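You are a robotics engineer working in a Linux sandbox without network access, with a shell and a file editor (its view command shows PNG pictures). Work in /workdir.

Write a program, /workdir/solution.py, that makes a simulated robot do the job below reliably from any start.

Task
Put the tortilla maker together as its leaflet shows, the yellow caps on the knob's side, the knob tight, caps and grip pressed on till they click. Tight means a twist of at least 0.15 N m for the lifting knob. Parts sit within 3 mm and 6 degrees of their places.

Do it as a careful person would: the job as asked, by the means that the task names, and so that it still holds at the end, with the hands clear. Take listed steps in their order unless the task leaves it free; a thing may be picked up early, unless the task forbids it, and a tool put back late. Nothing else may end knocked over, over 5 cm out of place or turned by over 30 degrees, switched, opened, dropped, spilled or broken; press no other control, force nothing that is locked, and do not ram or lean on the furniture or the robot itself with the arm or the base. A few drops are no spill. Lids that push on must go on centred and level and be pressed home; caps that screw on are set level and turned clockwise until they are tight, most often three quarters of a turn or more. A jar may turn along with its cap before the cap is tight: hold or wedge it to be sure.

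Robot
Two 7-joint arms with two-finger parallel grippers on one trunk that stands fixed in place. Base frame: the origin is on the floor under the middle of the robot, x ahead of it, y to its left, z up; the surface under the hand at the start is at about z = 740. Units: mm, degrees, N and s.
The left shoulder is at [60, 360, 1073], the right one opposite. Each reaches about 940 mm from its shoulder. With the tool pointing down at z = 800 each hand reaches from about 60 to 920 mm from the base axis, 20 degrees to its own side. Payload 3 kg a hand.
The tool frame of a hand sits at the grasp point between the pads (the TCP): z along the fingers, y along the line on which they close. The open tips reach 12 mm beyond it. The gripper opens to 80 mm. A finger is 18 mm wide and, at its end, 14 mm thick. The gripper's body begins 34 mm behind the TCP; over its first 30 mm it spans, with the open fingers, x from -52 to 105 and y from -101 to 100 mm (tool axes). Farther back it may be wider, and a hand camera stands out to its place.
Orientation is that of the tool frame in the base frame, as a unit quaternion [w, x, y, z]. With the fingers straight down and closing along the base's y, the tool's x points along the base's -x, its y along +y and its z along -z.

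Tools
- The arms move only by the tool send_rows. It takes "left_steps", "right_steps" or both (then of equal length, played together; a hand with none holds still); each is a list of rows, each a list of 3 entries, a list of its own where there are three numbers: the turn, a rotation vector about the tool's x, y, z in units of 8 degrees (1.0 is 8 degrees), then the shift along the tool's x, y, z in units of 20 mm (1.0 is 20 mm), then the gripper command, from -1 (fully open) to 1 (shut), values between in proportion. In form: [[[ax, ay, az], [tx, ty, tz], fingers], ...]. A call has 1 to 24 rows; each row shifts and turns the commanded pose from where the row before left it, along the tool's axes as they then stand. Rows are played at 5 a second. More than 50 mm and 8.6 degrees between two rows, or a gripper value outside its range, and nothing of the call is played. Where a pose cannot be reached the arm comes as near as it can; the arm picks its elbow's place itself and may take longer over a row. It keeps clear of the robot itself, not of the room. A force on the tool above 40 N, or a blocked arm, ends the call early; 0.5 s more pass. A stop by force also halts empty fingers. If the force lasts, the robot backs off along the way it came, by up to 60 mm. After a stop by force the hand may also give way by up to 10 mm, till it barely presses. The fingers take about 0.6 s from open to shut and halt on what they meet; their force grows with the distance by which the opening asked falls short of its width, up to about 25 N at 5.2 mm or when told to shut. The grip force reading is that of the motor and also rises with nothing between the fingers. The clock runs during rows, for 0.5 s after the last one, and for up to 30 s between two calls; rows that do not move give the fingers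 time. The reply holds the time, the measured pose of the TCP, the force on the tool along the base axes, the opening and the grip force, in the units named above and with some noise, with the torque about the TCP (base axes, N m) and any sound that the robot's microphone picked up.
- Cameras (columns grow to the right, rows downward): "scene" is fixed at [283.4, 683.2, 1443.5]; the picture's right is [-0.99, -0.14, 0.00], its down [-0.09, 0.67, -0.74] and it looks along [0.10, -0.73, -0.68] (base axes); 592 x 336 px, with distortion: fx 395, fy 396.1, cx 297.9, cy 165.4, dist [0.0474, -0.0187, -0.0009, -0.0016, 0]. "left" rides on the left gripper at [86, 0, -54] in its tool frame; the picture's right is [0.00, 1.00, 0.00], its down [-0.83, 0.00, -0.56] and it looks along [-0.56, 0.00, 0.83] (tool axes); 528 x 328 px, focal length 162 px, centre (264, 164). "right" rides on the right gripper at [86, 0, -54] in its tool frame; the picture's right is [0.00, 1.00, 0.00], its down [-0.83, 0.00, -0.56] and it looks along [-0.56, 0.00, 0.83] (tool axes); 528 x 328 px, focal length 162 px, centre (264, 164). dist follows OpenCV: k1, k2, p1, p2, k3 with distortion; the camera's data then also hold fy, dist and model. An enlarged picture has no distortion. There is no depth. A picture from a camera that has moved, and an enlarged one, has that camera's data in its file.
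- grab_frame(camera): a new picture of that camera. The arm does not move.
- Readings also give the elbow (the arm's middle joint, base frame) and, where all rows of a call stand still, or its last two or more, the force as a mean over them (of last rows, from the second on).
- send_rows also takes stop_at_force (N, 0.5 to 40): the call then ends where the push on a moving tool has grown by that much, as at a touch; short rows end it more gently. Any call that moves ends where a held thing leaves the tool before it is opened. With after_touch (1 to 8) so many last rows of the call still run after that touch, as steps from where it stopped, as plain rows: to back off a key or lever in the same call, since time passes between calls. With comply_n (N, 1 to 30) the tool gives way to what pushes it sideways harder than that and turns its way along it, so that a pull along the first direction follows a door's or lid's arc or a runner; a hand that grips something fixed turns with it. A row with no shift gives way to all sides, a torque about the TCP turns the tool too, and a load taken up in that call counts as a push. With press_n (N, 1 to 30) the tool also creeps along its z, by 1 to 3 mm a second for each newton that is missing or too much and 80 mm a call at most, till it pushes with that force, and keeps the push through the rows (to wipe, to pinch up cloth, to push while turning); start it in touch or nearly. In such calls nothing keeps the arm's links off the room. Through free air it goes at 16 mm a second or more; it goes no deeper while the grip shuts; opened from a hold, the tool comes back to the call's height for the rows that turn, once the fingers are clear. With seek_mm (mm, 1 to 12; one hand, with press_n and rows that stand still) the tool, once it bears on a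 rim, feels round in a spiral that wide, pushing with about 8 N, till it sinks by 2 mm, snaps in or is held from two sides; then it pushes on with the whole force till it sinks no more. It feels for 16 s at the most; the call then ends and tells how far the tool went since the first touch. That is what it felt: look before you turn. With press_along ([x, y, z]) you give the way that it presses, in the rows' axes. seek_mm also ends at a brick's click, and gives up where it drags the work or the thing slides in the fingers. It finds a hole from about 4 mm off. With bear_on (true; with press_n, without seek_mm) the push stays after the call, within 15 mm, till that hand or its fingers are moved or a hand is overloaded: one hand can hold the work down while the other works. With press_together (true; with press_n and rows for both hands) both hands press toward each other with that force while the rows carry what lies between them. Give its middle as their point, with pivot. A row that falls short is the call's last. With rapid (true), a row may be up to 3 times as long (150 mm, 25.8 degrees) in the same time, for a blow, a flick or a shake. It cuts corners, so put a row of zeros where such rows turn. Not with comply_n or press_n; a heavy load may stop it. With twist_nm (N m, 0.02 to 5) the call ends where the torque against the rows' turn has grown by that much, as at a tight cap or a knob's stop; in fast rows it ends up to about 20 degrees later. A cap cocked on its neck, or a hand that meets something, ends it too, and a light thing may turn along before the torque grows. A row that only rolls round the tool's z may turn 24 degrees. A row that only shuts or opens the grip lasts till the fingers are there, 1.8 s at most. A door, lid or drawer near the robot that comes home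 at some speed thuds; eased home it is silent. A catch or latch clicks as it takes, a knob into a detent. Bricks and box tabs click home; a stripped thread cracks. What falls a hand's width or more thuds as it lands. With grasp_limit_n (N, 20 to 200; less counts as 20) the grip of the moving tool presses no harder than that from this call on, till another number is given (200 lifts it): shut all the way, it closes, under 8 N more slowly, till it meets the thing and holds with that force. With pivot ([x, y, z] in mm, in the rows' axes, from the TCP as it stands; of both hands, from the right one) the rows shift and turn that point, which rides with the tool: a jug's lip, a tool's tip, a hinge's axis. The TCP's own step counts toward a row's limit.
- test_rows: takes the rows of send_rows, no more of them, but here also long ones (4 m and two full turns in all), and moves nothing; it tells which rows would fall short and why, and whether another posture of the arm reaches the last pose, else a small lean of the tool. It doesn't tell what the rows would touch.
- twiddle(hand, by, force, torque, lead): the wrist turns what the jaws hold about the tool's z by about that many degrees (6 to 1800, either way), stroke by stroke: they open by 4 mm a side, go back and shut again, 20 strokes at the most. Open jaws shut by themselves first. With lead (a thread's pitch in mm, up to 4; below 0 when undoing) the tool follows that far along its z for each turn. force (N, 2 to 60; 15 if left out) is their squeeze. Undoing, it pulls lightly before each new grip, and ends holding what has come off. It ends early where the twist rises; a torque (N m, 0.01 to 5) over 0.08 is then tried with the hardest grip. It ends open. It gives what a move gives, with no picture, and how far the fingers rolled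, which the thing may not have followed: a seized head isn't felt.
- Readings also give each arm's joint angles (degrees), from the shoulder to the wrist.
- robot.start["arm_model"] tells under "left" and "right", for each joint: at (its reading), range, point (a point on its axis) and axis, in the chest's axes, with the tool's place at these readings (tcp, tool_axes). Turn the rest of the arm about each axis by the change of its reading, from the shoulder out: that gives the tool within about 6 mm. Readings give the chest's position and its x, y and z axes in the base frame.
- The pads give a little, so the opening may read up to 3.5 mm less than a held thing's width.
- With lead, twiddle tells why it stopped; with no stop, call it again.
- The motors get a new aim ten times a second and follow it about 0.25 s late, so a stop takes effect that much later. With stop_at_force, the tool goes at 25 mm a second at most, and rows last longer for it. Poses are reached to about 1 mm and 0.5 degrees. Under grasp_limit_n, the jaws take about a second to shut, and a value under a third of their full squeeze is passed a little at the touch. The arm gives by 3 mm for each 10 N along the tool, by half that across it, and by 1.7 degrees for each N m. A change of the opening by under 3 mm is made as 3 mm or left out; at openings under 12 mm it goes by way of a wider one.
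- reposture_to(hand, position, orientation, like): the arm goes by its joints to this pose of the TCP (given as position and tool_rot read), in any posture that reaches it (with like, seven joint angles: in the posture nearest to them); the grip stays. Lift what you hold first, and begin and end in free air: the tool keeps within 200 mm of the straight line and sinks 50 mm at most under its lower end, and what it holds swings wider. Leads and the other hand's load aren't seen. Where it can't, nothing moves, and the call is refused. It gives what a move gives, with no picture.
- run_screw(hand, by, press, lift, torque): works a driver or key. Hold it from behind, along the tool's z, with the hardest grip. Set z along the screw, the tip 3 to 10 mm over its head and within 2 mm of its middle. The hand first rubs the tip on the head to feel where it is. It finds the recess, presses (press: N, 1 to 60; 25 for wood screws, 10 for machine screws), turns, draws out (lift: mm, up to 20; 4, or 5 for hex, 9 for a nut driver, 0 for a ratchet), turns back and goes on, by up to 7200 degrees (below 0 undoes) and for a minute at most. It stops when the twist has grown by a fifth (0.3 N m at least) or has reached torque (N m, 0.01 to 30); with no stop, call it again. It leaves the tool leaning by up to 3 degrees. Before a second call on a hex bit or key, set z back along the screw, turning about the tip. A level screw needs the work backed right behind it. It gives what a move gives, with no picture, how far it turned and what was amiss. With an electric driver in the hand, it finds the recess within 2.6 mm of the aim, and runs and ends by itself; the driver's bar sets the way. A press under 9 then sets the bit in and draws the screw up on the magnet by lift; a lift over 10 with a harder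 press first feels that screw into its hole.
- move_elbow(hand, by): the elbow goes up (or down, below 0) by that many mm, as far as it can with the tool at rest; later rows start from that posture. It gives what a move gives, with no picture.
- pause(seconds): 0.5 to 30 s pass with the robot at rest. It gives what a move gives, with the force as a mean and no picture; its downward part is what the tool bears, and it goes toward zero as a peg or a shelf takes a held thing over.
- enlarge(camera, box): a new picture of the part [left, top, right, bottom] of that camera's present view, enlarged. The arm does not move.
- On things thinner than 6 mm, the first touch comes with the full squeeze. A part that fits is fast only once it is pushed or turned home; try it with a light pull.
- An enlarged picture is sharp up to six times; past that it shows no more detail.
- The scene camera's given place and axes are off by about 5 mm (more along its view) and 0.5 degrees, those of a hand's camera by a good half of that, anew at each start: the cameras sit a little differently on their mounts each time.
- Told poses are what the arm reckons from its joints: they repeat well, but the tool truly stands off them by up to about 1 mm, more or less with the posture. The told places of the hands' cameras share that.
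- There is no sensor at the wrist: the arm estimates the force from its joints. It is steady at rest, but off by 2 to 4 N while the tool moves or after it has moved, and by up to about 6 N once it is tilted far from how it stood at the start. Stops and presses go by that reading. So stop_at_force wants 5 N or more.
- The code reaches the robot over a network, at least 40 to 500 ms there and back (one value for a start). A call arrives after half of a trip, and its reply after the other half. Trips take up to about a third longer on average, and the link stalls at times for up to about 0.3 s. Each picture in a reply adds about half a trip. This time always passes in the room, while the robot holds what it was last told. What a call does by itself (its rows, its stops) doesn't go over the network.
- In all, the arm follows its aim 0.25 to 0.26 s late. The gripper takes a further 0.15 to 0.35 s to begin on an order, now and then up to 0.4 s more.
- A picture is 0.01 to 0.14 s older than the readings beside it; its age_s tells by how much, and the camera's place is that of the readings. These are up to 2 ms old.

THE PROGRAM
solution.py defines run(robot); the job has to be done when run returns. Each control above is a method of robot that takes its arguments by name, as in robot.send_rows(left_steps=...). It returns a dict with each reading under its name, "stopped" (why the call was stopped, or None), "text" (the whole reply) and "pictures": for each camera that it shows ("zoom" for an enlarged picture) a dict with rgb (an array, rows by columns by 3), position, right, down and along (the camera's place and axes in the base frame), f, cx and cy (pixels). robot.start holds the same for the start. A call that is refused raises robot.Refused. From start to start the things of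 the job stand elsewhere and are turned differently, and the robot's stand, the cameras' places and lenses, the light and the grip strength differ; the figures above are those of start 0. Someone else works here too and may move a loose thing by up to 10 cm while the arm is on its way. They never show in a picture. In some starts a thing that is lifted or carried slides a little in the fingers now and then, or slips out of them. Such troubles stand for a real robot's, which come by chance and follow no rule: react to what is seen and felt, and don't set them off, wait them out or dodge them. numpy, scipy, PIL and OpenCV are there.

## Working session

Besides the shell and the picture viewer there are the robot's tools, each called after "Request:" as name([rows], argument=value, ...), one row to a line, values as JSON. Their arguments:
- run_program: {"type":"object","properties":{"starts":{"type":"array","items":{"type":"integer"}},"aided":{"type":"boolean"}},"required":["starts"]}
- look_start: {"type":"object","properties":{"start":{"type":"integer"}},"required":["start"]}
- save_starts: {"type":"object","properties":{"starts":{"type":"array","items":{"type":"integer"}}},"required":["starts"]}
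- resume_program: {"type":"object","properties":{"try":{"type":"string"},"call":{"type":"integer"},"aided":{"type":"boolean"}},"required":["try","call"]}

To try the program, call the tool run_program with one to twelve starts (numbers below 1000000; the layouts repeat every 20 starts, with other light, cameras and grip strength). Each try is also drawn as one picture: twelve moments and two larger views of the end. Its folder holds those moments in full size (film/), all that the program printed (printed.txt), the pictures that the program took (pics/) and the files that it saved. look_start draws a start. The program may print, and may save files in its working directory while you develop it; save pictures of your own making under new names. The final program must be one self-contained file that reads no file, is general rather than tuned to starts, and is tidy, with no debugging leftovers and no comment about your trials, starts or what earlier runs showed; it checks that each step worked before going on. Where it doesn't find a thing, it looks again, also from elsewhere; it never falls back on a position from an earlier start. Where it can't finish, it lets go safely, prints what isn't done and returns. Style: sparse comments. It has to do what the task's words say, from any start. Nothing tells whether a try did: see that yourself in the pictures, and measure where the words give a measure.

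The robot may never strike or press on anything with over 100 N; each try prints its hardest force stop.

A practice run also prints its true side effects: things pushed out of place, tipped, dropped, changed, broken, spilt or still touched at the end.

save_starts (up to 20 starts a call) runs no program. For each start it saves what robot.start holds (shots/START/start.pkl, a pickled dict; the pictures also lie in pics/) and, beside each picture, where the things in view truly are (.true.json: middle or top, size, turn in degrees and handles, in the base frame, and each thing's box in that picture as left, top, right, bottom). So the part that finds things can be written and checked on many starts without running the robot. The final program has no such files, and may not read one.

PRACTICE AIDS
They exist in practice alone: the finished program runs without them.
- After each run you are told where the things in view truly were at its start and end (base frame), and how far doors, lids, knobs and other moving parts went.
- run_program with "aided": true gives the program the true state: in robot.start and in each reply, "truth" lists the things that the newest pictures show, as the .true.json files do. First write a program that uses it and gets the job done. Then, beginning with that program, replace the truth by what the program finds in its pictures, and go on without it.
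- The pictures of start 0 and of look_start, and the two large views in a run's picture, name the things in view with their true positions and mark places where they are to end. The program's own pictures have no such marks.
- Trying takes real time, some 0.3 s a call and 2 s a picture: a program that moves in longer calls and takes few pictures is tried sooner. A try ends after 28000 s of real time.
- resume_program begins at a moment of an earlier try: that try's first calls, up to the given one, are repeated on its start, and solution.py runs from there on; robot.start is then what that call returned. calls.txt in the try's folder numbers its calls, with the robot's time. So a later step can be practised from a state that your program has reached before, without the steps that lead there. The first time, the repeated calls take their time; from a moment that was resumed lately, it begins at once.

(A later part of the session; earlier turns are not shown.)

```bash
cd /workdir && cat src/i_skill*
```

```text
# ---------------------------------------------------------------- handling parts

SPIRAL = np.array([0.3 * np.sqrt(k) * np.array([0, np.sin(2.4 * k), np.cos(2.4 * k)]) for k in range(18)])


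def inspect(arm, thing):
    """Measures a loose part from close by, and makes sure that it and its neighbours are where they were."""
    world = arm.world
    arm.rest()
    if forget_moved(world, [arm.look(box=(0, 0, 1, 1))], thing.middle):
        raise Failed("something has been moved")
    views = [arm.look(thing.points)]
    level = grounded(thing)
    start, freedom = (thing.pose, (3, 3, 0.7, 0.5, 0.5, 3)) if level is None else (level, FLAT)
    others = [] if thing.kind in ("liner", "plate") else LOOKALIKES.get(thing.kind, [])
    fits = [refit(world, views, thing, freedom, start=start @ other) for other in [UPRIGHT] + others]
    shown = lambda T: thing.shape.edges[views[0].outline(thing.shape, T, screens_for(thing, world.things))[0], 14].sum()
    T, score = max([(fits[0][0], fits[0][1] + 0.03)] + fits[1:], key=lambda r: (r[1] - 0.4) * shown(r[0]))
    log("inspect", thing.kind, [(round(s, 2), round(shown(U))) for U, s in fits], T[:3, 3] - thing.pose[:3, 3], angle(T, thing.pose))  # DEV
    same, thing.pose = alike(thing.kind, T, thing.pose, 5, 7), T
    if score < (0.45 if same else 0.75):
        world.forget(thing)
    if score < 0.45 or not same:
        raise Failed(f"the {thing.kind} does not lie as it did")


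def close_on(thing, grasp, loose=True):
    arm, world = grasp.arm, grasp.arm.world
    log("take", thing.kind, arm.side, thing.middle, grasp.cost, rotvec(grasp.tool))  # DEV
    thing.pose = grasp.start
    world.misses.append((arm, thing.pose @ grasp.tool))
    arm.other.park()
    arm.fingers(grasp.width + SLACK)
    arm.travel(raised(backed(thing.pose @ grasp.tool, 25), 25))
    if loose:
        inspect(arm, thing)
    arm.go(backed(thing.pose @ grasp.tool, 25), 60)
    left = advance(arm, 25 * arm.aim[:3, 2], 9, 25)
    if left < 2.5 or advance(arm, left * arm.aim[:3, 2], 9, 8) < 3:
        arm.fingers(0)
    log("closed", arm.gap, arm.read("grasp_force"), arm.read("force"))  # DEV
    if not -4 < arm.gap - grasp.width < 2:
        if loose:
            world.forget(thing)
        raise Failed(f"the fingers missed the {thing.kind}")
    world.misses.pop()


def take(thing, grasp):
    arm = grasp.arm
    close_on(thing, grasp)
    arm.held, arm.hold, arm.entry, arm.origin = thing, inv(arm.aim) @ thing.pose, None, thing.pose
    arm.go(raised(arm.aim, 30), 50)
    arm.rest()
    see_held(arm)


def release(arm, width):
    thing, arm.held = arm.held, None
    if thing:
        thing.pose = arm.pose @ arm.hold
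    arm.fingers(width + SLACK)
    arm.go(backed(arm.aim, 25), 60)
    arm.go(raised(arm.aim, 25), 100)


def see_base(world, views):
    """Measures the base with its posts. Once the plate hides most of it, its height is taken as known."""
    base, firm = world.base, [t for t in world.assembly if t.kind in ("base", "short post", "tall post")]
    others = [t for t in world.things if t not in firm]
    covered = any(t.kind == "plate" for t in world.assembly)
    start = shift(*base.pose[:2, 3], np.median(world.heights)) @ turn(Z, heading(base.pose[:3, 0]))
    T, score = refit(world, views, joined(firm), FLAT if covered else (3, 3, 2, 0.3, 0.3, 3), start=start, known=others)
    if score < 0.45:
        raise Failed("the base is not where it was")
    if not covered:
        world.heights.append(T[2, 3])
    world.carry(T @ inv(base.pose))


def align(arm, seat, gap, focus=None, anchor=None):
    """Brings the held part to the gap before its seat, seeing both in the same pictures.

    anchor is the mating part, a point on it, and where that point belongs on the base."""
    world, thing = arm.world, arm.held
    for limit in (1, 1, 1, 1.5, 2):
        arm.rest()
        thing.pose = arm.pose @ arm.hold
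        close = [] if focus is None else [near(apply(thing.pose, focus), 26)]
        views = [arm.look(points) for points in [world.base.points, thing.points] + close]
        see_held(arm, views[1:])
        see_base(world, views)
        goal = world.base.pose @ seat @ inv(arm.hold)
        if anchor:
            mate, point, place = anchor
            seen = refit(world, views, mate, (1, 1, 0, 0, 0, 0.3))[0]
            error = apply(inv(world.base.pose) @ seen, point) - place
            goal = shift(world.base.pose[:3, :3] @ (error - error @ unit(gap) * unit(gap))) @ goal
            log("anchor", apply(inv(world.base.pose) @ seen, point) - place)  # DEV
        if arm.room(goal) < -0.5 or arm.chain.solve(goal, passes=1)[0] is None:
            raise Failed(f"the {thing.kind} has slid too far in the fingers")
        T = shift(world.base.pose[:3, :3] @ gap) @ goal
        settled = distance(T, arm.aim) < 1.3 * limit and angle(T, arm.aim) < limit ** 2
        log("align", thing.kind, "daim", T[:3, 3] - arm.aim[:3, 3], angle(T, arm.aim), "hold", arm.hold[:3, 3], "base", world.base.pose[:3, 3], rotvec(world.base.pose))  # DEV
        arm.go(T, 30, stop_at_force=10)
        if settled:
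            return
    raise Failed(f"the {thing.kind} does not hold still")


def advance(arm, way, force, speed=15):
    """Moves till the push has grown by the force. Returns how much of the way is left."""
    start = arm.pose
    offset = arm.aim @ inv(start)
    if arm.line(shift(way) @ arm.aim, speed, stop_at_force=force):
        arm.aim = offset @ arm.pose
    left = float((start[:3, 3] + way - arm.pose[:3, 3]) @ unit(way))
    log("advance", way, "moved", arm.pose[:3, 3] - start[:3, 3], "left", left, arm.read("force"), bool(arm.world.state["stopped"]))  # DEV
    return left


def lower(arm, drop, force):
    """Lowers the held part, trying a little aside where it catches."""
    goal = raised(arm.aim, -drop)
    for aside in 1.4 * np.roll(SPIRAL[:14], -1, axis=1):
        height = arm.aim[2, 3] - goal[2, 3]
        if aside.any():
            arm.line(shift(aside + height * Z) @ goal, 10)
        if advance(arm, -height * Z, force, 20 if height > 15 else 10) < 2.7:
            return
    raise Failed(f"the {arm.held.kind} does not go down into its place")


def press(arm, direction, force, rows=4, **options):
    start = arm.pose  # DEV
    along = (direction @ arm.pose[:3, :3]).tolist()
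    arm.world.play({arm: [arm.aim] * rows}, press_n=force, press_along=along, **options)
    log("press", options, "moved", arm.pose[:3, 3] - start[:3, 3], arm.read("force"), brief(arm.world.state))  # DEV


def check_seat(arm, thing, seat, limit=3.0, turn_limit=4.0):
    """Looks whether a part that has been let go lies in its seat."""
    world = arm.world
    arm.rest()
    views = [arm.look(world.base.points), arm.look(thing.points)]
    see_base(world, views)
    thing.pose, score = refit(world, views, thing, (2, 2, 2, 2, 2, 2))
    goal = world.base.pose @ seat
    thing.seated = False  # DEV
    log("check", thing.kind, score, apply(inv(world.base.pose), thing.middle) - apply(seat, thing.shape.middle), rotvec(inv(goal) @ thing.pose))  # DEV
    if score < 0.45 or not alike(thing.kind, thing.pose, goal, limit, turn_limit):
        raise Failed(f"the {thing.kind} is not in its place")
    thing.seated = True


def set_down(arm, grasp):
    arm.travel(raised(grasp.goal, 25) @ inv(arm.hold))
    arm.rest()
    see_held(arm)
    arm.go(raised(grasp.goal, 6) @ inv(arm.hold), 40)
    advance(arm, -7.5 * Z, 6, 10)
    release(arm, grasp.width)


def best_of(plans):
    return min(((thing, plan) for thing, plan in plans if plan), key=lambda p: p[1].cost, default=(None, None))


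def plan_clearing(world, things):
    """A loose part that keeps the hands from one of these, and a way to move it off."""
    others = [t for t in world.around() if t.kind in GRASPS and not t.seated]
    for thing, other in itertools.product(things, others):
        if other is not thing and other.clearance(thing.points) < 40 and picks(world, thing, [other]):
            if grasp := plan_stopover(world, None, other, picks(world, other)):
                return other, grasp
    return None, None


def rake(world, thing):
    """Draws a low part that the fingers can't get around into the open, under the tips of the shut fingers."""
    points, others = thing.points, world.around([thing])
    top = np.r_[thing.middle[:2], points[np.linalg.norm((points - thing.middle)[:, :2], axis=1) < 20, 2].max()]
    room = lambda way: min([t.clearance(points + way + 3 * Z) for t in others] + [((points + way)[:, :2] - world.area[0]).min()])
    ways = [length * turn(Z, a)[:3, 0] for length in (15, 30, 45, 70) for a in range(0, 360, 15)]
    ways = [way for way in ways if min(room(share * way) for share in (0.25, 0.5, 0.75, 1)) > min(room(0), 2) - 2]
    way = max(ways, key=lambda way: min(room(way), 32) - np.linalg.norm(way) / 10, default=0 * X)
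    cost = lambda arm, T: sum(arm.effort(shift(step) @ T, 0, [thing]) for step in (0 * Z, 40 * Z, way))
    arm, T = min(((arm, pinch(top + 11 * Z, yaw)) for arm in world.arms.values() for yaw in range(0, 360, 15)), key=lambda o: cost(*o))
    log("rake", thing.kind, top, way, room(0), room(way), arm.side, cost(arm, T))  # DEV
    if way.any() and np.isfinite(cost(arm, T)):
        arm.other.park()
        arm.fingers(0)
        arm.travel(raised(T, 20))
        advance(arm, -24 * Z, 6, 10)
        arm.line(shift(way - 1.2 * Z) @ arm.aim, 20, stop_at_force=14)
        arm.go(raised(arm.aim, 45), 60)


def fetch(world, task):
    """Picks up a part and brings it before one of its seats. Returns the grasp and that seat."""
    for _ in range(5):
        on_base = [t for t in world.loose(task.kind) if world.base.is_within(25, np.r_[t.middle[:2], TABLE])]
        options = {thing: picks(world, thing) for thing in on_base or world.loose(task.kind)}
        thing, grasp = best_of((t, plan_placing(world, task, t, grasps)) for t, grasps in options.items())
        limit = grasp.cost - 3 if grasp else np.inf
        moved, move = best_of((t, plan_stopover(world, task, t, grasps, limit)) for t, grasps in options.items() if grasps and limit > 10)
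        if not grasp and not move:
            moved, move = plan_clearing(world, options)
        if move:
            take(moved, move)
            set_down(move.arm, move)
        elif grasp:
            seat = inv(world.base.pose) @ grasp.goal
            take(thing, grasp)
            grasp.arm.travel(world.base.pose @ shift(task.entry) @ seat @ inv(grasp.arm.hold))
            grasp.arm.entry = grasp.arm.aim
            return grasp, seat
        else:
            break
    for thing, grasps in options.items():
        if not grasps and np.ptp(thing.points[:, 2]) < 50:
            rake(world, thing)
        world.forget(thing)
    raise Failed(f"no way to bring the {task.kind} to its place" if options else f"the {task.kind} is nowhere to be seen")
```

```bash
cd /workdir && cat src/g_look.py src/h_plan.py
```

```text
# ---------------------------------------------------------------- looking

TILES = [(x, y, x + 0.5, y + 0.5) for x in (0, 0.5) for y in (0, 0.4)]
FLAT = (3, 3, 0, 0, 0, 3)  # the freedom of a thing that slides on a level surface
STUBBY = ("short post", "tall post", "cap", "knob")
WANTED = [["leaflet"], ["base"], ["liner"], ["plate"], ["lever"], ["holder"], ["rest"],
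          ["tall post", "short post"] * 2, ["grip"], ["knob"], ["cap"] * 2, ["pin"] * 2]


def scan(arm, sway):
    """Pictures of this arm's half of the table."""
    views = []
    for far, y in ((False, 370), (False, 110), (True, 110), (True, 370)):
        x = np.clip(table_area(views)[0, 0] + 330, 540, 700) if far else 400
        arm.travel(pinch((x - sway, (y - sway) * SIDE[arm.side], TABLE + 320), 0, 12))
        arm.rest()
        views += [arm.look(box=box) for box in TILES]
        if arm.tint is None and len(views) > len(TILES):
            arm.tint = table_tint(views)
            for view in views:
                view.tint = arm.tint
    arm.park()
    return views


def identify(world, views, groups, levels=(0,)):
    """Adds the things that are missing from the world, where the views show them."""
    for group in groups:
        while missing := [k for k in dict.fromkeys(group) if len(world.all(k)) < group.count(k)]:
            thing, score = max((search(views, k, world.around(), world.area, levels) for k in missing), key=lambda r: r[1])
            log("found", missing, thing and thing.kind, thing and thing.middle, score)  # DEV
            if score < 0.42:
                break
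            world.things.append(thing)
            if (level := grounded(thing)) is not None:
                thing.pose = level
            if thing.kind == "leaflet":
                world.area[1, 0] = min(1020, thing.pose[0, 3] + 90)
            if thing.kind == "rest":
                world.things += [Thing(kind, thing.pose @ T) for kind, T in ON_REST if not world.all(kind)]


def above(arm, point, height):
    """Poses that put the camera straight above a point."""
    return [pinch(point + height * Z, yaw, 20) @ shift(-arm.mount[:3, 3]) for yaw in range(0, 360, 30)]


def sight_in(arm, views):
    """Corrects the camera's aim, and these views of it, by looking at the base from all round."""
    base, around = arm.world.base, []
    poses = [T for T in above(arm, base.middle - 40 * X, 290)[::2] if arm.effort(T, arm.opening) < 9]
    for T in sorted(poses, key=lambda T: arm.chain.solve(T)[0][6]):
        arm.travel(T)
        arm.rest()
        around.append(arm.look(base.points))
    arm.park()
    arm.fit_mount(around + sharpest(views, base, 4), base)
    for view in views + around:
        view.pose = view.hand.pose @ arm.mount
    return around


def find_base(world, scans):
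    views = sum(scans.values(), [])
    world.area = table_area(views) + [(8, 8), (0, 0)]
    world.things = [Thing("wall", shift(0, world.area[0, 1], 0), Shape().block((-400, -300, 0), (1500, -33, 2000), 2000))]
    identify(world, views, WANTED[:2])
    if not world.all("base"):
        raise Failed("the base is nowhere to be seen")
    views = [view for arm, own_views in scans.items() for view in sight_in(arm, own_views)]
    follow_base(world, views)
    sides = [support(views, notch_shape(), world.base.pose @ turn(Z, a), tolerance=1.5) for a in (0, 180)]
    log("notch", sides)  # DEV
    if abs(sides[0] - sides[1]) < 0.2:
        raise Failed("the base's notch is nowhere to be seen")
    world.base.pose = world.base.pose @ turn(Z, 180 * np.argmax(sides))


def survey(world, afresh=False):
    """Looks over the whole table and brings what is known of it up to date."""
    for arm in world.arms.values():
        arm.park()
    sway = next(world.sways)
    scans = {arm: scan(arm, sway) for arm in world.arms.values()}
    views = sum(scans.values(), [])
    world.things = [t for t in world.things if t.kind != "clutter"]
    if afresh:
        find_base(world, scans)
    dump_views(world, views)  # DEV
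    forget_moved(world, views)
    follow_base(world, views)
    identify(world, views, WANTED)
    identify(world, views, WANTED, (6, 22, 44))
    world.things += clutter(views, world.around(), world.area)


def is_there(views, thing, known):
    """False where the views show other colours in the thing's place."""
    points = thing.points[::3]
    points = points + 0.3 * (points.mean(0) - points) if thing.kind != "pin" else apply(thing.pose, np.outer(span(5, 1) + 9, X))
    screens, seen = screens_for(thing, known), []
    for view in views:
        uv = view.project(points)
        shown = view.inside(uv) & ~hidden(points, view.pose[:3, 3], view.screens, 4) & ~hidden(points, view.pose[:3, 3], screens)
        if shown.any():
            seen += view.mask(COLOUR[thing.kind])[tuple(uv[shown].round().astype(int).T[::-1])].tolist()
    return len(seen) < len(points) / 2 or np.mean(seen) > 0.6


def forget_moved(world, views, centre=None):
    parts = [t for t in world.around() if t.kind in GRASPS and not t.seated]
    gone = [t for t in parts if (centre is None or np.linalg.norm(t.middle - centre) < 260) and not is_there(views, t, world.around())]
    world.things = [t for t in world.things if t not in gone]
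    log("gone", [t.kind for t in gone]) if gone else None  # DEV
    return gone


def joined(things):
    """One shape for things that move together, in the frame of the first."""
    whole = Shape()
    for thing in things:
        whole.join(thing.shape, inv(things[0].pose) @ thing.pose)
    return Thing(things[0].kind, things[0].pose, whole)


def follow_base(world, views):
    """Finds the base again, with all that is fitted to it, wherever it has been shifted."""
    whole = joined(world.assembly)
    views, sigma = sharpest(views, whole, 8), (8, 8, 0, 0, 0, 8)
    T, score = fit(views, whole.shape, whole.pose, sigma, (6, 3, 1.5))
    if score < 0.6:
        moves = moves_about(shift(whole.middle), span(112, 8), span(112, 8), 0, 0, 0, span(44, 4))
        for move in moves[np.argsort(-sweep(views, whole.shape, whole.pose, moves, 4))[:8]]:
            T, score = max((T, score), fit(views, whole.shape, move @ whole.pose, sigma, (8, 5, 3, 1.5)), key=lambda r: r[1])
    log("follow_base", score, distance(T, whole.pose), angle(T, whole.pose))  # DEV
    if score < 0.35:
        raise Failed("the base is nowhere to be seen")
    world.carry(T @ inv(whole.pose))


def peer(arm, point, also):
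    """Brings the camera straight above a point, if it can without the fingers hiding another one."""
    hiding = lambda T: max(0, -T[:2, 0] @ unit((also - point)[:2]) - 0.5)
    arm.travel(min(above(arm, point, 130), key=lambda T: arm.effort(T, arm.opening) + angle(T, arm.aim) / 90 + 6 * hiding(T)))
    arm.rest()


def near(point, reach):
    return point + reach * np.vstack([np.eye(3), -np.eye(3)])


def refit(world, views, thing, sigma, axes=None, start=None, known=None):
    """The thing's pose in close views, and how well they bear it out."""
    screens, reaches = screens_for(thing, known or world.things), (3, 1.5, 0.8, 0.5)
    start = thing.pose if start is None else start
    T, score = fit(views, thing.shape, start, sigma, reaches, screens, axes)
    if score < 0.7:
        wider = fit(views, thing.shape, start, 2 * np.array(sigma), (9, 6, 4) + reaches, screens, axes)
        T, score = max((T, score), wider, key=lambda r: r[1])
    show(world, views, thing, T, score, screens)  # DEV
    return T, score


def see_held(arm, views=None):
    """Measures how the part sits in the fingers. Its tilt is only taken up where it has clearly changed."""
    world, thing, freedom = arm.world, arm.held, (3, 1, 3, 1, 5, 1)
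    views = views or [arm.look(apply(arm.pose @ arm.hold, thing.shape.skin))]
    tool = views[-1].hand.pose
    thing.pose = tool @ arm.hold
    T, score = refit(world, views, thing, freedom, tool)
    if score < 0.7:
        wide = views + [arm.look(np.vstack([near(point, 25) for point in thing.points[::9]]))]
        moves = moves_about(tool, span(14, 2), 0, span(14, 2), 0, span(60, 3), 0)
        best = moves[np.argsort(-sweep(wide, thing.shape, thing.pose, moves, 1))[:3]]
        T, score = max([(T, score)] + [refit(world, wide, thing, freedom, tool, move @ thing.pose) for move in best], key=lambda r: r[1])
    if score < 0.45:
        raise Failed(f"the {thing.kind} does not sit in the fingers as it should")
    if thing.kind in STUBBY and angle(T, thing.pose) < 3:
        T = refit(world, views, thing, (3, 1, 3, 0, 0, 0), tool, shift(T[:3, 3] - thing.pose[:3, 3]) @ thing.pose)[0]
    thing.pose, arm.hold = T, inv(tool) @ T


# ---------------------------------------------------------------- choosing grasps

# Where each part is pinched: the points, best first, the yaws of the hand with the part's width there, and the pitches.
POST_SIDES = {0: 30, 90: 20, 180: 30, 270: 20}
GRASPS = {
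    "liner": ([(94.5, 0, 14)], {90: 7, 270: 7}, span(45, 15)),
    "short post": ([(0, 0, 54), (0, 0, 40), (0, 0, 27)], POST_SIDES, span(90, 15)),
    "tall post": ([(0, 0, 78), (0, 0, 56), (0, 0, 34)], POST_SIDES, span(90, 15)),
    "plate": ([(0, 3, 33), (0, -12, 33)], {90: 29.6, 270: 29.6}, span(30, 10)),
    "lever": ([(0, 5, 12), (0, -30, 12), (0, 40, 12)], {90: 30, 270: 30}, span(40, 10)),
    "pin": ([(7, 0, 0), (5, 0, 0)], {0: 18}, span(20, 10)),
    "cap": ([(12.5, 0, 0.6), (14, 0, 0.6), (5, 0, 0)], {180: 16.5}, span(60, 10)),
    "grip": ([(32, 0, 0), (44, 0, 0), (14, 0, 0)], {0: 26, 180: 26}, span(60, 15)),
    "knob": ([(0, 0, 20), (0, 0, 16)], {0: 28}, span(150, 15)),
}
# Further yaws, which only do for moving a part to a better place.
MAKESHIFTS = {"liner": {0: 29.4, 180: 29.4}, "pin": {180: 18}, "cap": {0: 16.5, 90: 17, 270: 17}, "knob": {180: 28}}
SLACK = 8  # how much wider than a part the fingers open around it


@dataclasses.dataclass
class Grasp:
    arm: Arm
    tool: np.ndarray  # in the part's frame
    width: float
    cost: float
    makeshift: bool = False
    start: np.ndarray = None  # the part's pose when it is taken
    goal: np.ndarray = None


@dataclasses.dataclass
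class Task:
    """Where a part is to go, in the frame of the base."""
    kind: str
    seats: list
    entry: np.ndarray  # from the seat to where the part is clear of it
    joint: tuple = None  # the point of the part that the camera should see
    extra: object = None  # a further cost of a grasp at its goal
    filter: object = None  # whether a grasp will do at its goal


def same_poses(thing):
    """The poses that the part can equally be said to have."""
    if thing.kind not in ROUND:
        return [max((thing.pose @ twin for twin in twins(thing.kind)), key=lambda T: round(T[2, 2], 1))]
    axis = ROUND[thing.kind]
    level = min((thing.pose @ turn(axis, a) for a in span(90, 0.5)), key=lambda T: abs(T[2, 1]))
    return [level @ turn(axis, a) for a in range(0, 360, 30)]


def all_grasps(world, kind):
    points, widths, pitches = GRASPS[kind]
    sides = {**widths, **MAKESHIFTS.get(kind, {})}
    for arm, (k, point), yaw, pitch, way in itertools.product(world.arms.values(), enumerate(points), sides, pitches, (3, 5.5, 8)):
        endwise = kind == "cap" and yaw % 180
        if not endwise or k == pitch == 0:
            tool = backed(pinch(SHAPES[kind].middle if endwise else point, yaw, pitch), way)
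            yield Grasp(arm, tool, sides[yaw], min((pitch / 30) ** 2, 5) + (way - 3) / 2.5 + 1.5 * k, yaw not in widths)


def strain(grasp, pose, ignore=()):
    """The effort of holding a part that is at this pose, and of getting to and from it."""
    T = pose @ grasp.tool
    if T[2, 2] > -0.45 or abs(T[2, 1]) > 0.55:
        return np.inf
    cost = grasp.arm.effort(T, grasp.width + SLACK, ignore)
    if np.isfinite(cost):
        cost += 0.3 * grasp.arm.effort(raised(backed(T, 25), 25), grasp.width + SLACK, ignore)
        cost += min(grasp.arm.chain.solve(grasp.arm.lifted(raised(T, 50), 60), passes=1)[1], 10)
    return cost + (lean(T[:3, 2], -Z) / 40) ** 2


def picks(world, thing, ignore=()):
    """The ways to take a part where it lies, the easiest first. Those like one that has failed count as harder."""
    options = []
    for grasp, start in itertools.product(all_grasps(world, thing.kind), same_poses(thing)):
        cost = grasp.cost + strain(grasp, start, ignore)
        if np.isfinite(cost):
            T = start @ grasp.tool
            cost += 3 * sum(arm is grasp.arm and distance(T, U) < 30 and angle(T, U) < 25 for arm, U in world.misses)
            options.append(dataclasses.replace(grasp, cost=cost, start=start))
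    return sorted(options, key=lambda g: g.cost)


def easiest(world, thing, extra=lambda grasp, pose: 0):
    """The best grasp on a part that is not lifted; a hand that is near it is preferred."""
    grasps = [g for g in picks(world, thing) if not g.makeshift]
    if grasp := cheapest(grasps, [thing.pose], lambda g, pose: distance(g.arm.aim, pose) / 100 + extra(g, g.start)):
        return grasp
    raise Failed(f"no way to take hold of the {thing.kind}")


def placing_cost(world, task, thing, grasp, goal):
    T, entry = goal @ grasp.tool, shift(world.base.pose[:3, :3] @ task.entry)
    if grasp.makeshift or lean(T[:3, 2], -Z) > 47 or task.filter and not task.filter(grasp, goal):
        return np.inf
    cost = strain(grasp, goal, [thing])
    if np.isinf(cost) or np.isinf(strain(grasp, entry @ goal, [thing])):
        return np.inf
    if task.joint is not None:
        screens = [s for t in world.assembly for s in t.solids]
        cost += 4 * hidden(apply(goal, [task.joint]), (T @ grasp.arm.mount)[:3, 3], screens)[0]
    return cost + 8 * (lean(T[:3, 2], -Z) > 33) + (task.extra(grasp, goal) if task.extra else 0)


def cheapest(grasps, goals, price, limit=np.inf):
    best = None
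    for grasp, goal in itertools.product(grasps, goals):
        if grasp.cost >= limit:
            break
        cost = grasp.cost + price(grasp, goal)
        if cost < limit:
            best, limit = dataclasses.replace(grasp, cost=cost, goal=goal), cost
    return best


def plan_placing(world, task, thing, grasps):
    return cheapest(grasps, [world.base.pose @ seat for seat in task.seats], functools.partial(placing_cost, world, task, thing))


def free_spots(world, thing):
    """Places on the bare table, the roomiest and most central first."""
    (x0, y0), (x1, _) = world.area
    spots = np.array([(x, y, TABLE + 2) for x in np.arange(x0 + 50, x1 - 150, 25) for y in np.arange(y0 + 100, 350, 25)])
    room = np.minimum(clearances(spots, [s for t in world.around([thing]) for s in t.solids]), spots[:, 0] - x0)
    room -= thing.shape.size / 2
    worth = np.minimum(room, 60) - 0.15 * np.linalg.norm(spots[:, :2] - (480, 0), axis=1)
    chosen = []
    for k in np.argsort(-worth):
        if room[k] > 12 and all(np.linalg.norm(spots[k] - spot) > 90 for spot in chosen):
            chosen.append(spots[k])
    return [spot - 2 * Z for spot in chosen[:10]]


def landings(thing):
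    """The stances in which a part can be set down, each with the tilt from which it then has to settle."""
    stances = range(3 if "post" in thing.kind else 1)
    if thing.kind not in ROUND or max(T[2, 2] for T in same_poses(thing)) > 0.95:
        return [(probes(thing.kind, stance)[0], 0) for stance in stances]
    tilts = [(0, 0), (15, 15), (-15, 15)] + ([(105, 40), (-105, 40)] if thing.kind == "knob" else [(30, 30), (-30, 30)])
    return [(on_floor(thing.shape, turn(Y, pitch)), tilt) for pitch, tilt in tilts]


def plan_stopover(world, task, thing, grasps, limit=np.inf):
    """A way to set the part down so that it can then be taken to its seat, or at least be stood up."""
    every, stances = list(all_grasps(world, thing.kind)), landings(thing)
    onward = sorted((p for g in every if task and g.cost < 3 and (p := plan_placing(world, task, thing, [g]))), key=lambda g: g.cost)
    righting = [dataclasses.replace(g, cost=40) for g in every[2::3] if lean(g.tool[:3, 2], -Z) > 38
                and lean(g.tool[:3, 2], -Z) < 63 and apply(stances[0][0] @ g.tool, hand_shape(30).skin)[:, 2].min() > 0]
    best, price = None, lambda g, pose: strain(g, pose, [thing])
    for spot in free_spots(world, thing) if onward or not task else ():
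        for (stance, tilt), yaw in itertools.product(stances, range(0, 360, 30)):
            pose = shift(spot) @ turn(Z, yaw) @ stance
            second = cheapest(onward + righting, [pose], price, limit) if task else None
            later = tilt / 4 + (second.cost if second else 80 * bool(task))
            if first := cheapest(grasps, [pose], price, limit - later):
                limit = first.cost + later
                best = dataclasses.replace(first, cost=limit)
        if best and limit < 25:
            break
    return best
```

```bash
cd /workdir && cat src/f_arm.py
```

```text
# ---------------------------------------------------------------- an arm

class World:
    """The link to the robot, its newest readings and the things that it knows of."""

    def __init__(self, robot):
        self.robot = robot
        self.state = dict(robot.start)
        self.things = []
        self.area = None
        self.heights = [TABLE]  # of the base's underside, as measured so far
        self.sways = itertools.cycle((0, 30, -25))  # each survey looks from other places
        self.heard = ""
        self.misses = []  # the arms and poses of grasps that came to nothing
        self.arms = {side: Arm(self, side) for side in HANDS}

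    def call(self, control, **arguments):
        reply = getattr(self.robot, control)(**arguments)
        self.state.update(reply)
        self.heard += reply["text"]
        for arm in self.arms.values():
            if arm.held and arm.gap < 2.5:
                thing, arm.held = arm.held, None
                thing.pose = arm.pose @ arm.hold
                arm.aim = arm.pose
                if min(t.clearance(thing.points) for t in self.assembly) > 0:
                    self.forget(thing)
                raise Failed(f"the {thing.kind} slipped out of the fingers")
        return reply

    def play(self, paths, **options):
        """Sends each arm through its poses. Returns why it stopped early, if it did."""
        for first in range(0, max(map(len, paths.values())), 24):
            steps = {arm.side + "_steps": arm.rows(path[first:first + 24]) for arm, path in paths.items()}
            stopped = self.call("send_rows", **steps, **options)["stopped"]
            if stopped or "press_n" in options:
                for arm in paths:
                    arm.aim = arm.pose
                return stopped
        return None

    def forget(self, thing):
        """Leaves the thing as a mere obstacle, to be sought anew in the next survey."""
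        self.things[self.things.index(thing)] = Thing("clutter", thing.pose, thing.shape)

    def all(self, kind):
        return [t for t in self.things if t.kind == kind]

    def around(self, ignore=()):
        held = [arm.held for arm in self.arms.values()]
        return [t for t in self.things if t not in held and t not in ignore]

    def loose(self, kind):
        return [t for t in self.all(kind) if not t.seated]

    @property
    def base(self):
        return self.all("base")[0]

    @property
    def assembly(self):
        return [self.base] + [t for t in self.things if t.seated]

    def carry(self, move):
        for thing in self.assembly:
            thing.pose = move @ thing.pose

    def clearance(self, points, radii=0.0, ignore=()):
        centre = points.mean(0)
        reach = (np.linalg.norm(points - centre, axis=1) + radii).max() + 40
        close = [t for t in self.around(ignore) if t.is_within(reach, centre)]
        return min([40, float((points[:, 2] - radii).min()) - TABLE] + [t.clearance(points, radii) for t in close])


class Arm:
    def __init__(self, world, side):
        self.world, self.side = world, side
        start = world.state
        self.chain = Chain(start["arm_model"][side], frame(start["chest position"], start["chest axes"]))
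        self.aim = self.pose
        self.opening = 80.0
        self.held = self.hold = self.origin = self.entry = self.tint = None
        self.told_mount = self.mount = inv(self.pose) @ told_pose(start["pictures"][side])
        self.wide, self.pad_shots = start["pictures"][side], []
        self.home = pinch((450, 370 * SIDE[side], TABLE + 460))
        self.home_joints = self.chain.solve(self.home)[0]

    def read(self, name):
        return np.array(self.world.state[f"{self.side}_{name}"], float)

    @property
    def pose(self):
        T = shift(self.read("position"))
        T[:3, :3] = Rotation.from_quat(np.roll(self.read("tool_rot"), -1)).as_matrix()
        return T

    @property
    def gap(self):
        return float(self.read("finger_gap"))

    @property
    def other(self):
        return self.world.arms[OTHER[self.side]]

    @property
    def is_parked(self):
        return distance(self.aim, self.home) < 30

    def rows(self, path):
        rows = []
        for T in path:
            step, self.aim = inv(self.aim) @ T, T
            rows.append([(rotvec(step) / 8).tolist(), (step[:3, 3] / 20).tolist(), 1 - self.opening / 40])
        return rows

    def path(self, T, speed):
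        count = max(distance(self.aim, T) / (speed / 5), angle(self.aim, T) / 7, 1)
        return between(self.aim, T, int(np.ceil(count)))

    def line(self, T, speed=150, **options):
        return self.world.play({self: self.path(T, speed)}, **options)

    def go(self, T, speed=150, **options):
        """A straight move that must not meet anything."""
        stopped = self.line(T, speed, **options)
        if stopped or distance(self.pose, T) > 8 or angle(self.pose, T) > 4:
            self.aim = self.pose
            raise Failed(f"the {self.side} arm did not arrive ({stopped})")

    def rest(self, rows=1):
        self.world.play({self: [self.aim] * rows})

    def fingers(self, opening):
        if opening != self.opening:
            self.opening = float(opening)
            self.rest()

    def links(self, q):
        """Balls that cover the wrist and the forearm."""
        T, elbow, wrist = self.chain.forward(q)
        centres = np.vstack([apply(T, [(0, 0, -150), (0, 0, -200), (0, 0, -250)]), np.linspace(wrist, elbow, 7)])
        return centres, np.array([48] * 3 + [72] * 6 + [105])

    def room(self, T):
        """How far the hand at T stays from everything on the table."""
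        return self.world.clearance(apply(T, hand_shape(round(self.gap)).skin))

    def link_room(self, q):
        """How far the arm stays from the things and from the other arm."""
        return np.array([self.world.clearance(*self.links(q)), self.apart(q, self.other.read("joint angles"))])

    def effort(self, T, opening, ignore=(), beside=None):
        """How awkward and how tight the pose is; infinite where it can't be taken."""
        def tightness(points, radii):
            room = self.world.clearance(points, radii, ignore)
            return 3 / room if room > 0.8 else np.inf

        pieces = hand_shape(round(opening)).pieces
        cost = tightness(apply(T, np.vstack(pieces[:6])), 0)
        q, awkward = self.chain.solve(T, passes=1) if np.isfinite(cost) else (None, 0)
        apart = 0 if q is None else self.apart(q, self.other.home_joints if beside is None else beside)
        if apart < 15:
            return np.inf
        centres, sizes = self.links(q)
        cost += tightness(apply(T, np.vstack(pieces[6:])), 2) + tightness(centres, sizes + 10)
        return cost + awkward + max(0, -SIDE[self.side] * T[1, 3]) / 200 + 30 / (apart - 10) - 1

    def apart(self, q, other_q):
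        """The room between the two arms."""
        tools, balls = [], []
        for arm, joints in ((self, q), (self.other, other_q)):
            tools.append(Thing("hand", arm.chain.forward(joints)[0], hand_shape(30)))
            balls.append(arm.links(joints))
        (a, ra), (b, rb) = balls
        return min((np.linalg.norm(a[:, None] - b, axis=2) - ra[:, None] - rb).min(), tools[0].clearance(b, rb),
                   tools[1].clearance(a, ra), tools[0].clearance(tools[1].points[::3]))

    def is_free(self, q0, q1, margin=14):
        """Whether the way between two postures, by the joints or straight, is clear. The links need no more room than they have now."""
        count = int(np.ceil(np.abs(q1 - q0).max() / 2.5)) + 1
        straight = np.linspace(*(self.chain.forward(q)[0][:3, 3] for q in (q0, q1)), count)
        needed = np.minimum(self.link_room(self.read("joint angles")) - 5, margin)
        for q, point in zip(np.linspace(q0, q1, count), straight):
            swung = self.chain.forward(q)[0]
            for T in (swung, shift(point - swung[:3, 3]) @ swung):
                if self.room(T) < margin or self.held and self.world.clearance(apply(T @ self.hold, self.held.shape.skin)) < margin:
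                    return False
            if (self.link_room(q) < needed).any():
                return False
        return True

    def lifted(self, T, height):
        """A pose above T, drawn away from the shoulder, the wall and the table's edge where they are close."""
        out = (T[:3, 3] - self.chain.shoulder) * (1, 1, 0)
        way = unit(out) * np.clip(370 - np.linalg.norm(out), 0, height) + height * Z
        if self.world.area is not None:
            inward = np.clip(self.world.area[0] + (90, 110) - T[:2, 3], 0, (2 * height, height / 2))
            way[:2] = max(way[0], inward[0]), way[1] + inward[1]
        return shift(way) @ T

    def perches(self, T, q):
        """The poses in free air that a straight move reaches from T, with their distances and postures."""
        def reached(pose, margin):
            there = self.chain.solve(pose, q)[0]
            free = there is not None and self.is_free(there, there) and self.is_free(q, there, margin)
            return [(distance(pose, T), pose, there)] if free else []

        found = [(0, T, q)] if self.is_free(q, q) else []
        for height in (25, 50, 80, 120, 170, 230):
            found += reached(self.lifted(T, height), 3) or reached(raised(T, height), -np.inf)
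        for x, size in itertools.product((-1, 1), (25, 50)) if not self.other.is_parked else ():
            found += reached(shift(x * size, SIDE[self.side] * size, size) @ T, 3)
        return found

    def route(self, T):
        """The pose to rise to, the postures to swing through, and the pose from which to come down to T."""
        goal = self.chain.solve(T)[0]
        if goal is None:
            raise Failed(f"a place is out of the {self.side} arm's reach")
        aside = lambda q, x, y: [self.chain.solve(shift(x, y * SIDE[self.side], 0) @ self.chain.forward(q)[0], q)[0]]
        detours = (lambda a, b: [], lambda a, b: aside((a + b) / 2, -80, 0), lambda a, b: aside(b, -30, 150),
                   lambda a, b: aside(a, -30, 150), lambda a, b: [np.r_[self.home_joints[:6], (a[6] + b[6]) / 2]])
        starts = self.perches(self.aim, self.read("joint angles"))
        if not starts:
            return self.lifted(self.aim, 40), None, None
        options = itertools.product(range(len(detours)), starts, self.perches(T, goal))
        length = lambda k, start, end: 25 * k * (k + 2) + start[0] + end[0] + max(start[0], end[0])
        for k, (up, first, a), (down, last, b) in sorted(options, key=lambda option: length(*option)):
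            stops = detours[k](a, b) + [b]
            if stops[0] is not None and all(self.is_free(*leg) for leg in zip([a] + stops, stops)):
                log("route", self.side, k, up, down, self.held and self.held.kind) if k or up + down > 170 else None  # DEV
                return first, stops, last
        raise Failed(f"no free way for the {self.side} arm")

    def travel(self, T):
        for _ in range(4):
            first, stops, last = self.route(T)
            if first is self.aim:
                break
            self.go(first)
        else:
            raise Failed(f"no free way for the {self.side} arm")
        for q in stops[:-1]:
            self.swing(self.chain.forward(q)[0], q)
        self.swing(last, stops[-1])
        if last is not T:
            self.go(T, 100)

    def swing(self, T, q):
        quaternion = np.roll(Rotation.from_matrix(T[:3, :3]).as_quat(), 1)
        try:
            stopped = self.world.call("reposture_to", hand=self.side, position=T[:3, 3].tolist(),
                                      orientation=quaternion.tolist(), like=q.tolist())["stopped"]
        except self.world.robot.Refused:
            now, start, path = self.read("joint angles"), self.aim, []
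            for pose in [self.chain.forward(p)[0] for p in np.linspace(now, q, 12)[1:-1]] + [T]:
                path += self.path(pose, 150)
                self.aim = pose
            self.aim = start
            stopped = self.world.play({self: path})
        self.aim = T
        if stopped or distance(self.pose, T) > 8 or angle(self.pose, T) > 4:
            self.aim = self.pose
            raise Failed(f"the {self.side} arm did not arrive ({stopped})")

    def park(self):
        if not self.is_parked:
            self.travel(self.home)

    def picture(self, points=None, box=None):
        """The camera's picture, enlarged to a box or to what holds the points (tool frame)."""
        size = np.array(self.wide["rgb"].shape[1::-1])
        if box is None:
            uv = np.clip(View(self.wide, self.mount).project(points), 0, size)
            half = size / 2 * np.clip(((np.ptp(uv, axis=0) + 12) / size).max(), 1 / 6, 1)
            middle = np.clip((uv.min(0) + uv.max(0)) / 2, half, size - half)
            box = np.r_[middle - half, middle + half] / np.tile(size, 2)
        pixels = [int(round(v)) for v in np.tile(size, 2) * box]
        return self.world.robot.enlarge(camera=self.side, box=pixels)["pictures"]["zoom"]

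    def look(self, points=None, box=None):
        """A view of the points (base frame), or of a share of the whole picture."""
        picture = self.picture(None if points is None else apply(inv(self.pose), points), box)
        tool = told_pose(picture) @ inv(self.told_mount)
        view = View(picture, tool @ self.mount, Thing("hand", tool, hand_shape(round(self.gap))))
        view.tint = self.tint
        return view

    def calibrate(self):
        """Finds where the camera truly sits on the hand, from the finger pads at two openings."""
        self.mount, self.pad_shots = self.told_mount, []
        for opening in (80, 26):
            self.fingers(opening)
            pads = pad_shape(self.gap)
            if not self.pad_shots:
                view = View(self.picture([(0, -70, -15), (0, 70, 25)]), self.mount)
                moves = moves_about(self.mount, span(8, 1), span(8, 1), span(15, 1.5), 0, 0, 0)
                found = fit([view], pads, moves[np.argmax(sweep([view], pads, np.eye(4), moves, 0.6))],
                            (3, 3, 3, 0, 0, 1), (1.5, 1, 0.5), axes=self.mount)[0]
                self.mount = inv(found) @ self.mount
            halves = np.array_split(pads.edges[:, :3], 2)
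            self.pad_shots += [(View(self.picture(half), self.mount), pads) for half in halves]
        self.fit_mount()

    def fit_mount(self, views=(), thing=None):
        """Fits the camera's place to the pads, and its aim to views of one thing from several sides."""
        shots = self.pad_shots + [(view, thing.shape) for view in views]

        def placed(view, v):
            in_tool = inv(view.hand.pose) @ thing.pose @ motion(v[6:]) if view.hand else np.eye(4)
            return view.pose @ inv(self.mount @ motion(v)) @ in_tool

        x, sigma = np.zeros(12), np.array([3, 3, 3, 0.5, 0.5, 0.5, 9, 9, 9, 0.01, 0.01, 3])
        for reach in (1.2, 0.8, 0.5, 0.3, 0.25):
            traces = [{**t, "weight": t["weight"] * (0.1 if view.hand else 1)} for view, shape in shots
                      for t in trace_all([view], shape, placed(view, x), reach * (5 if view.hand else 1))]
            x = robust_step(lambda v: np.concatenate([misses([t], placed(t["view"], v)) for t in traces]), x, sigma, traces)
        score = np.mean([support([view], pads, placed(view, x), tolerance=0.2) for view, pads in self.pad_shots])
        log("mount", self.side, x, score, thing and (thing.pose @ motion(x[6:]))[:3, 3], [round(support([v], thing.shape, placed(v, x)), 2) for v in views])  # DEV
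        if score < 0.6:
            raise Failed(f"the {self.side} camera does not show its fingers")
        self.mount = self.mount @ motion(x)
```

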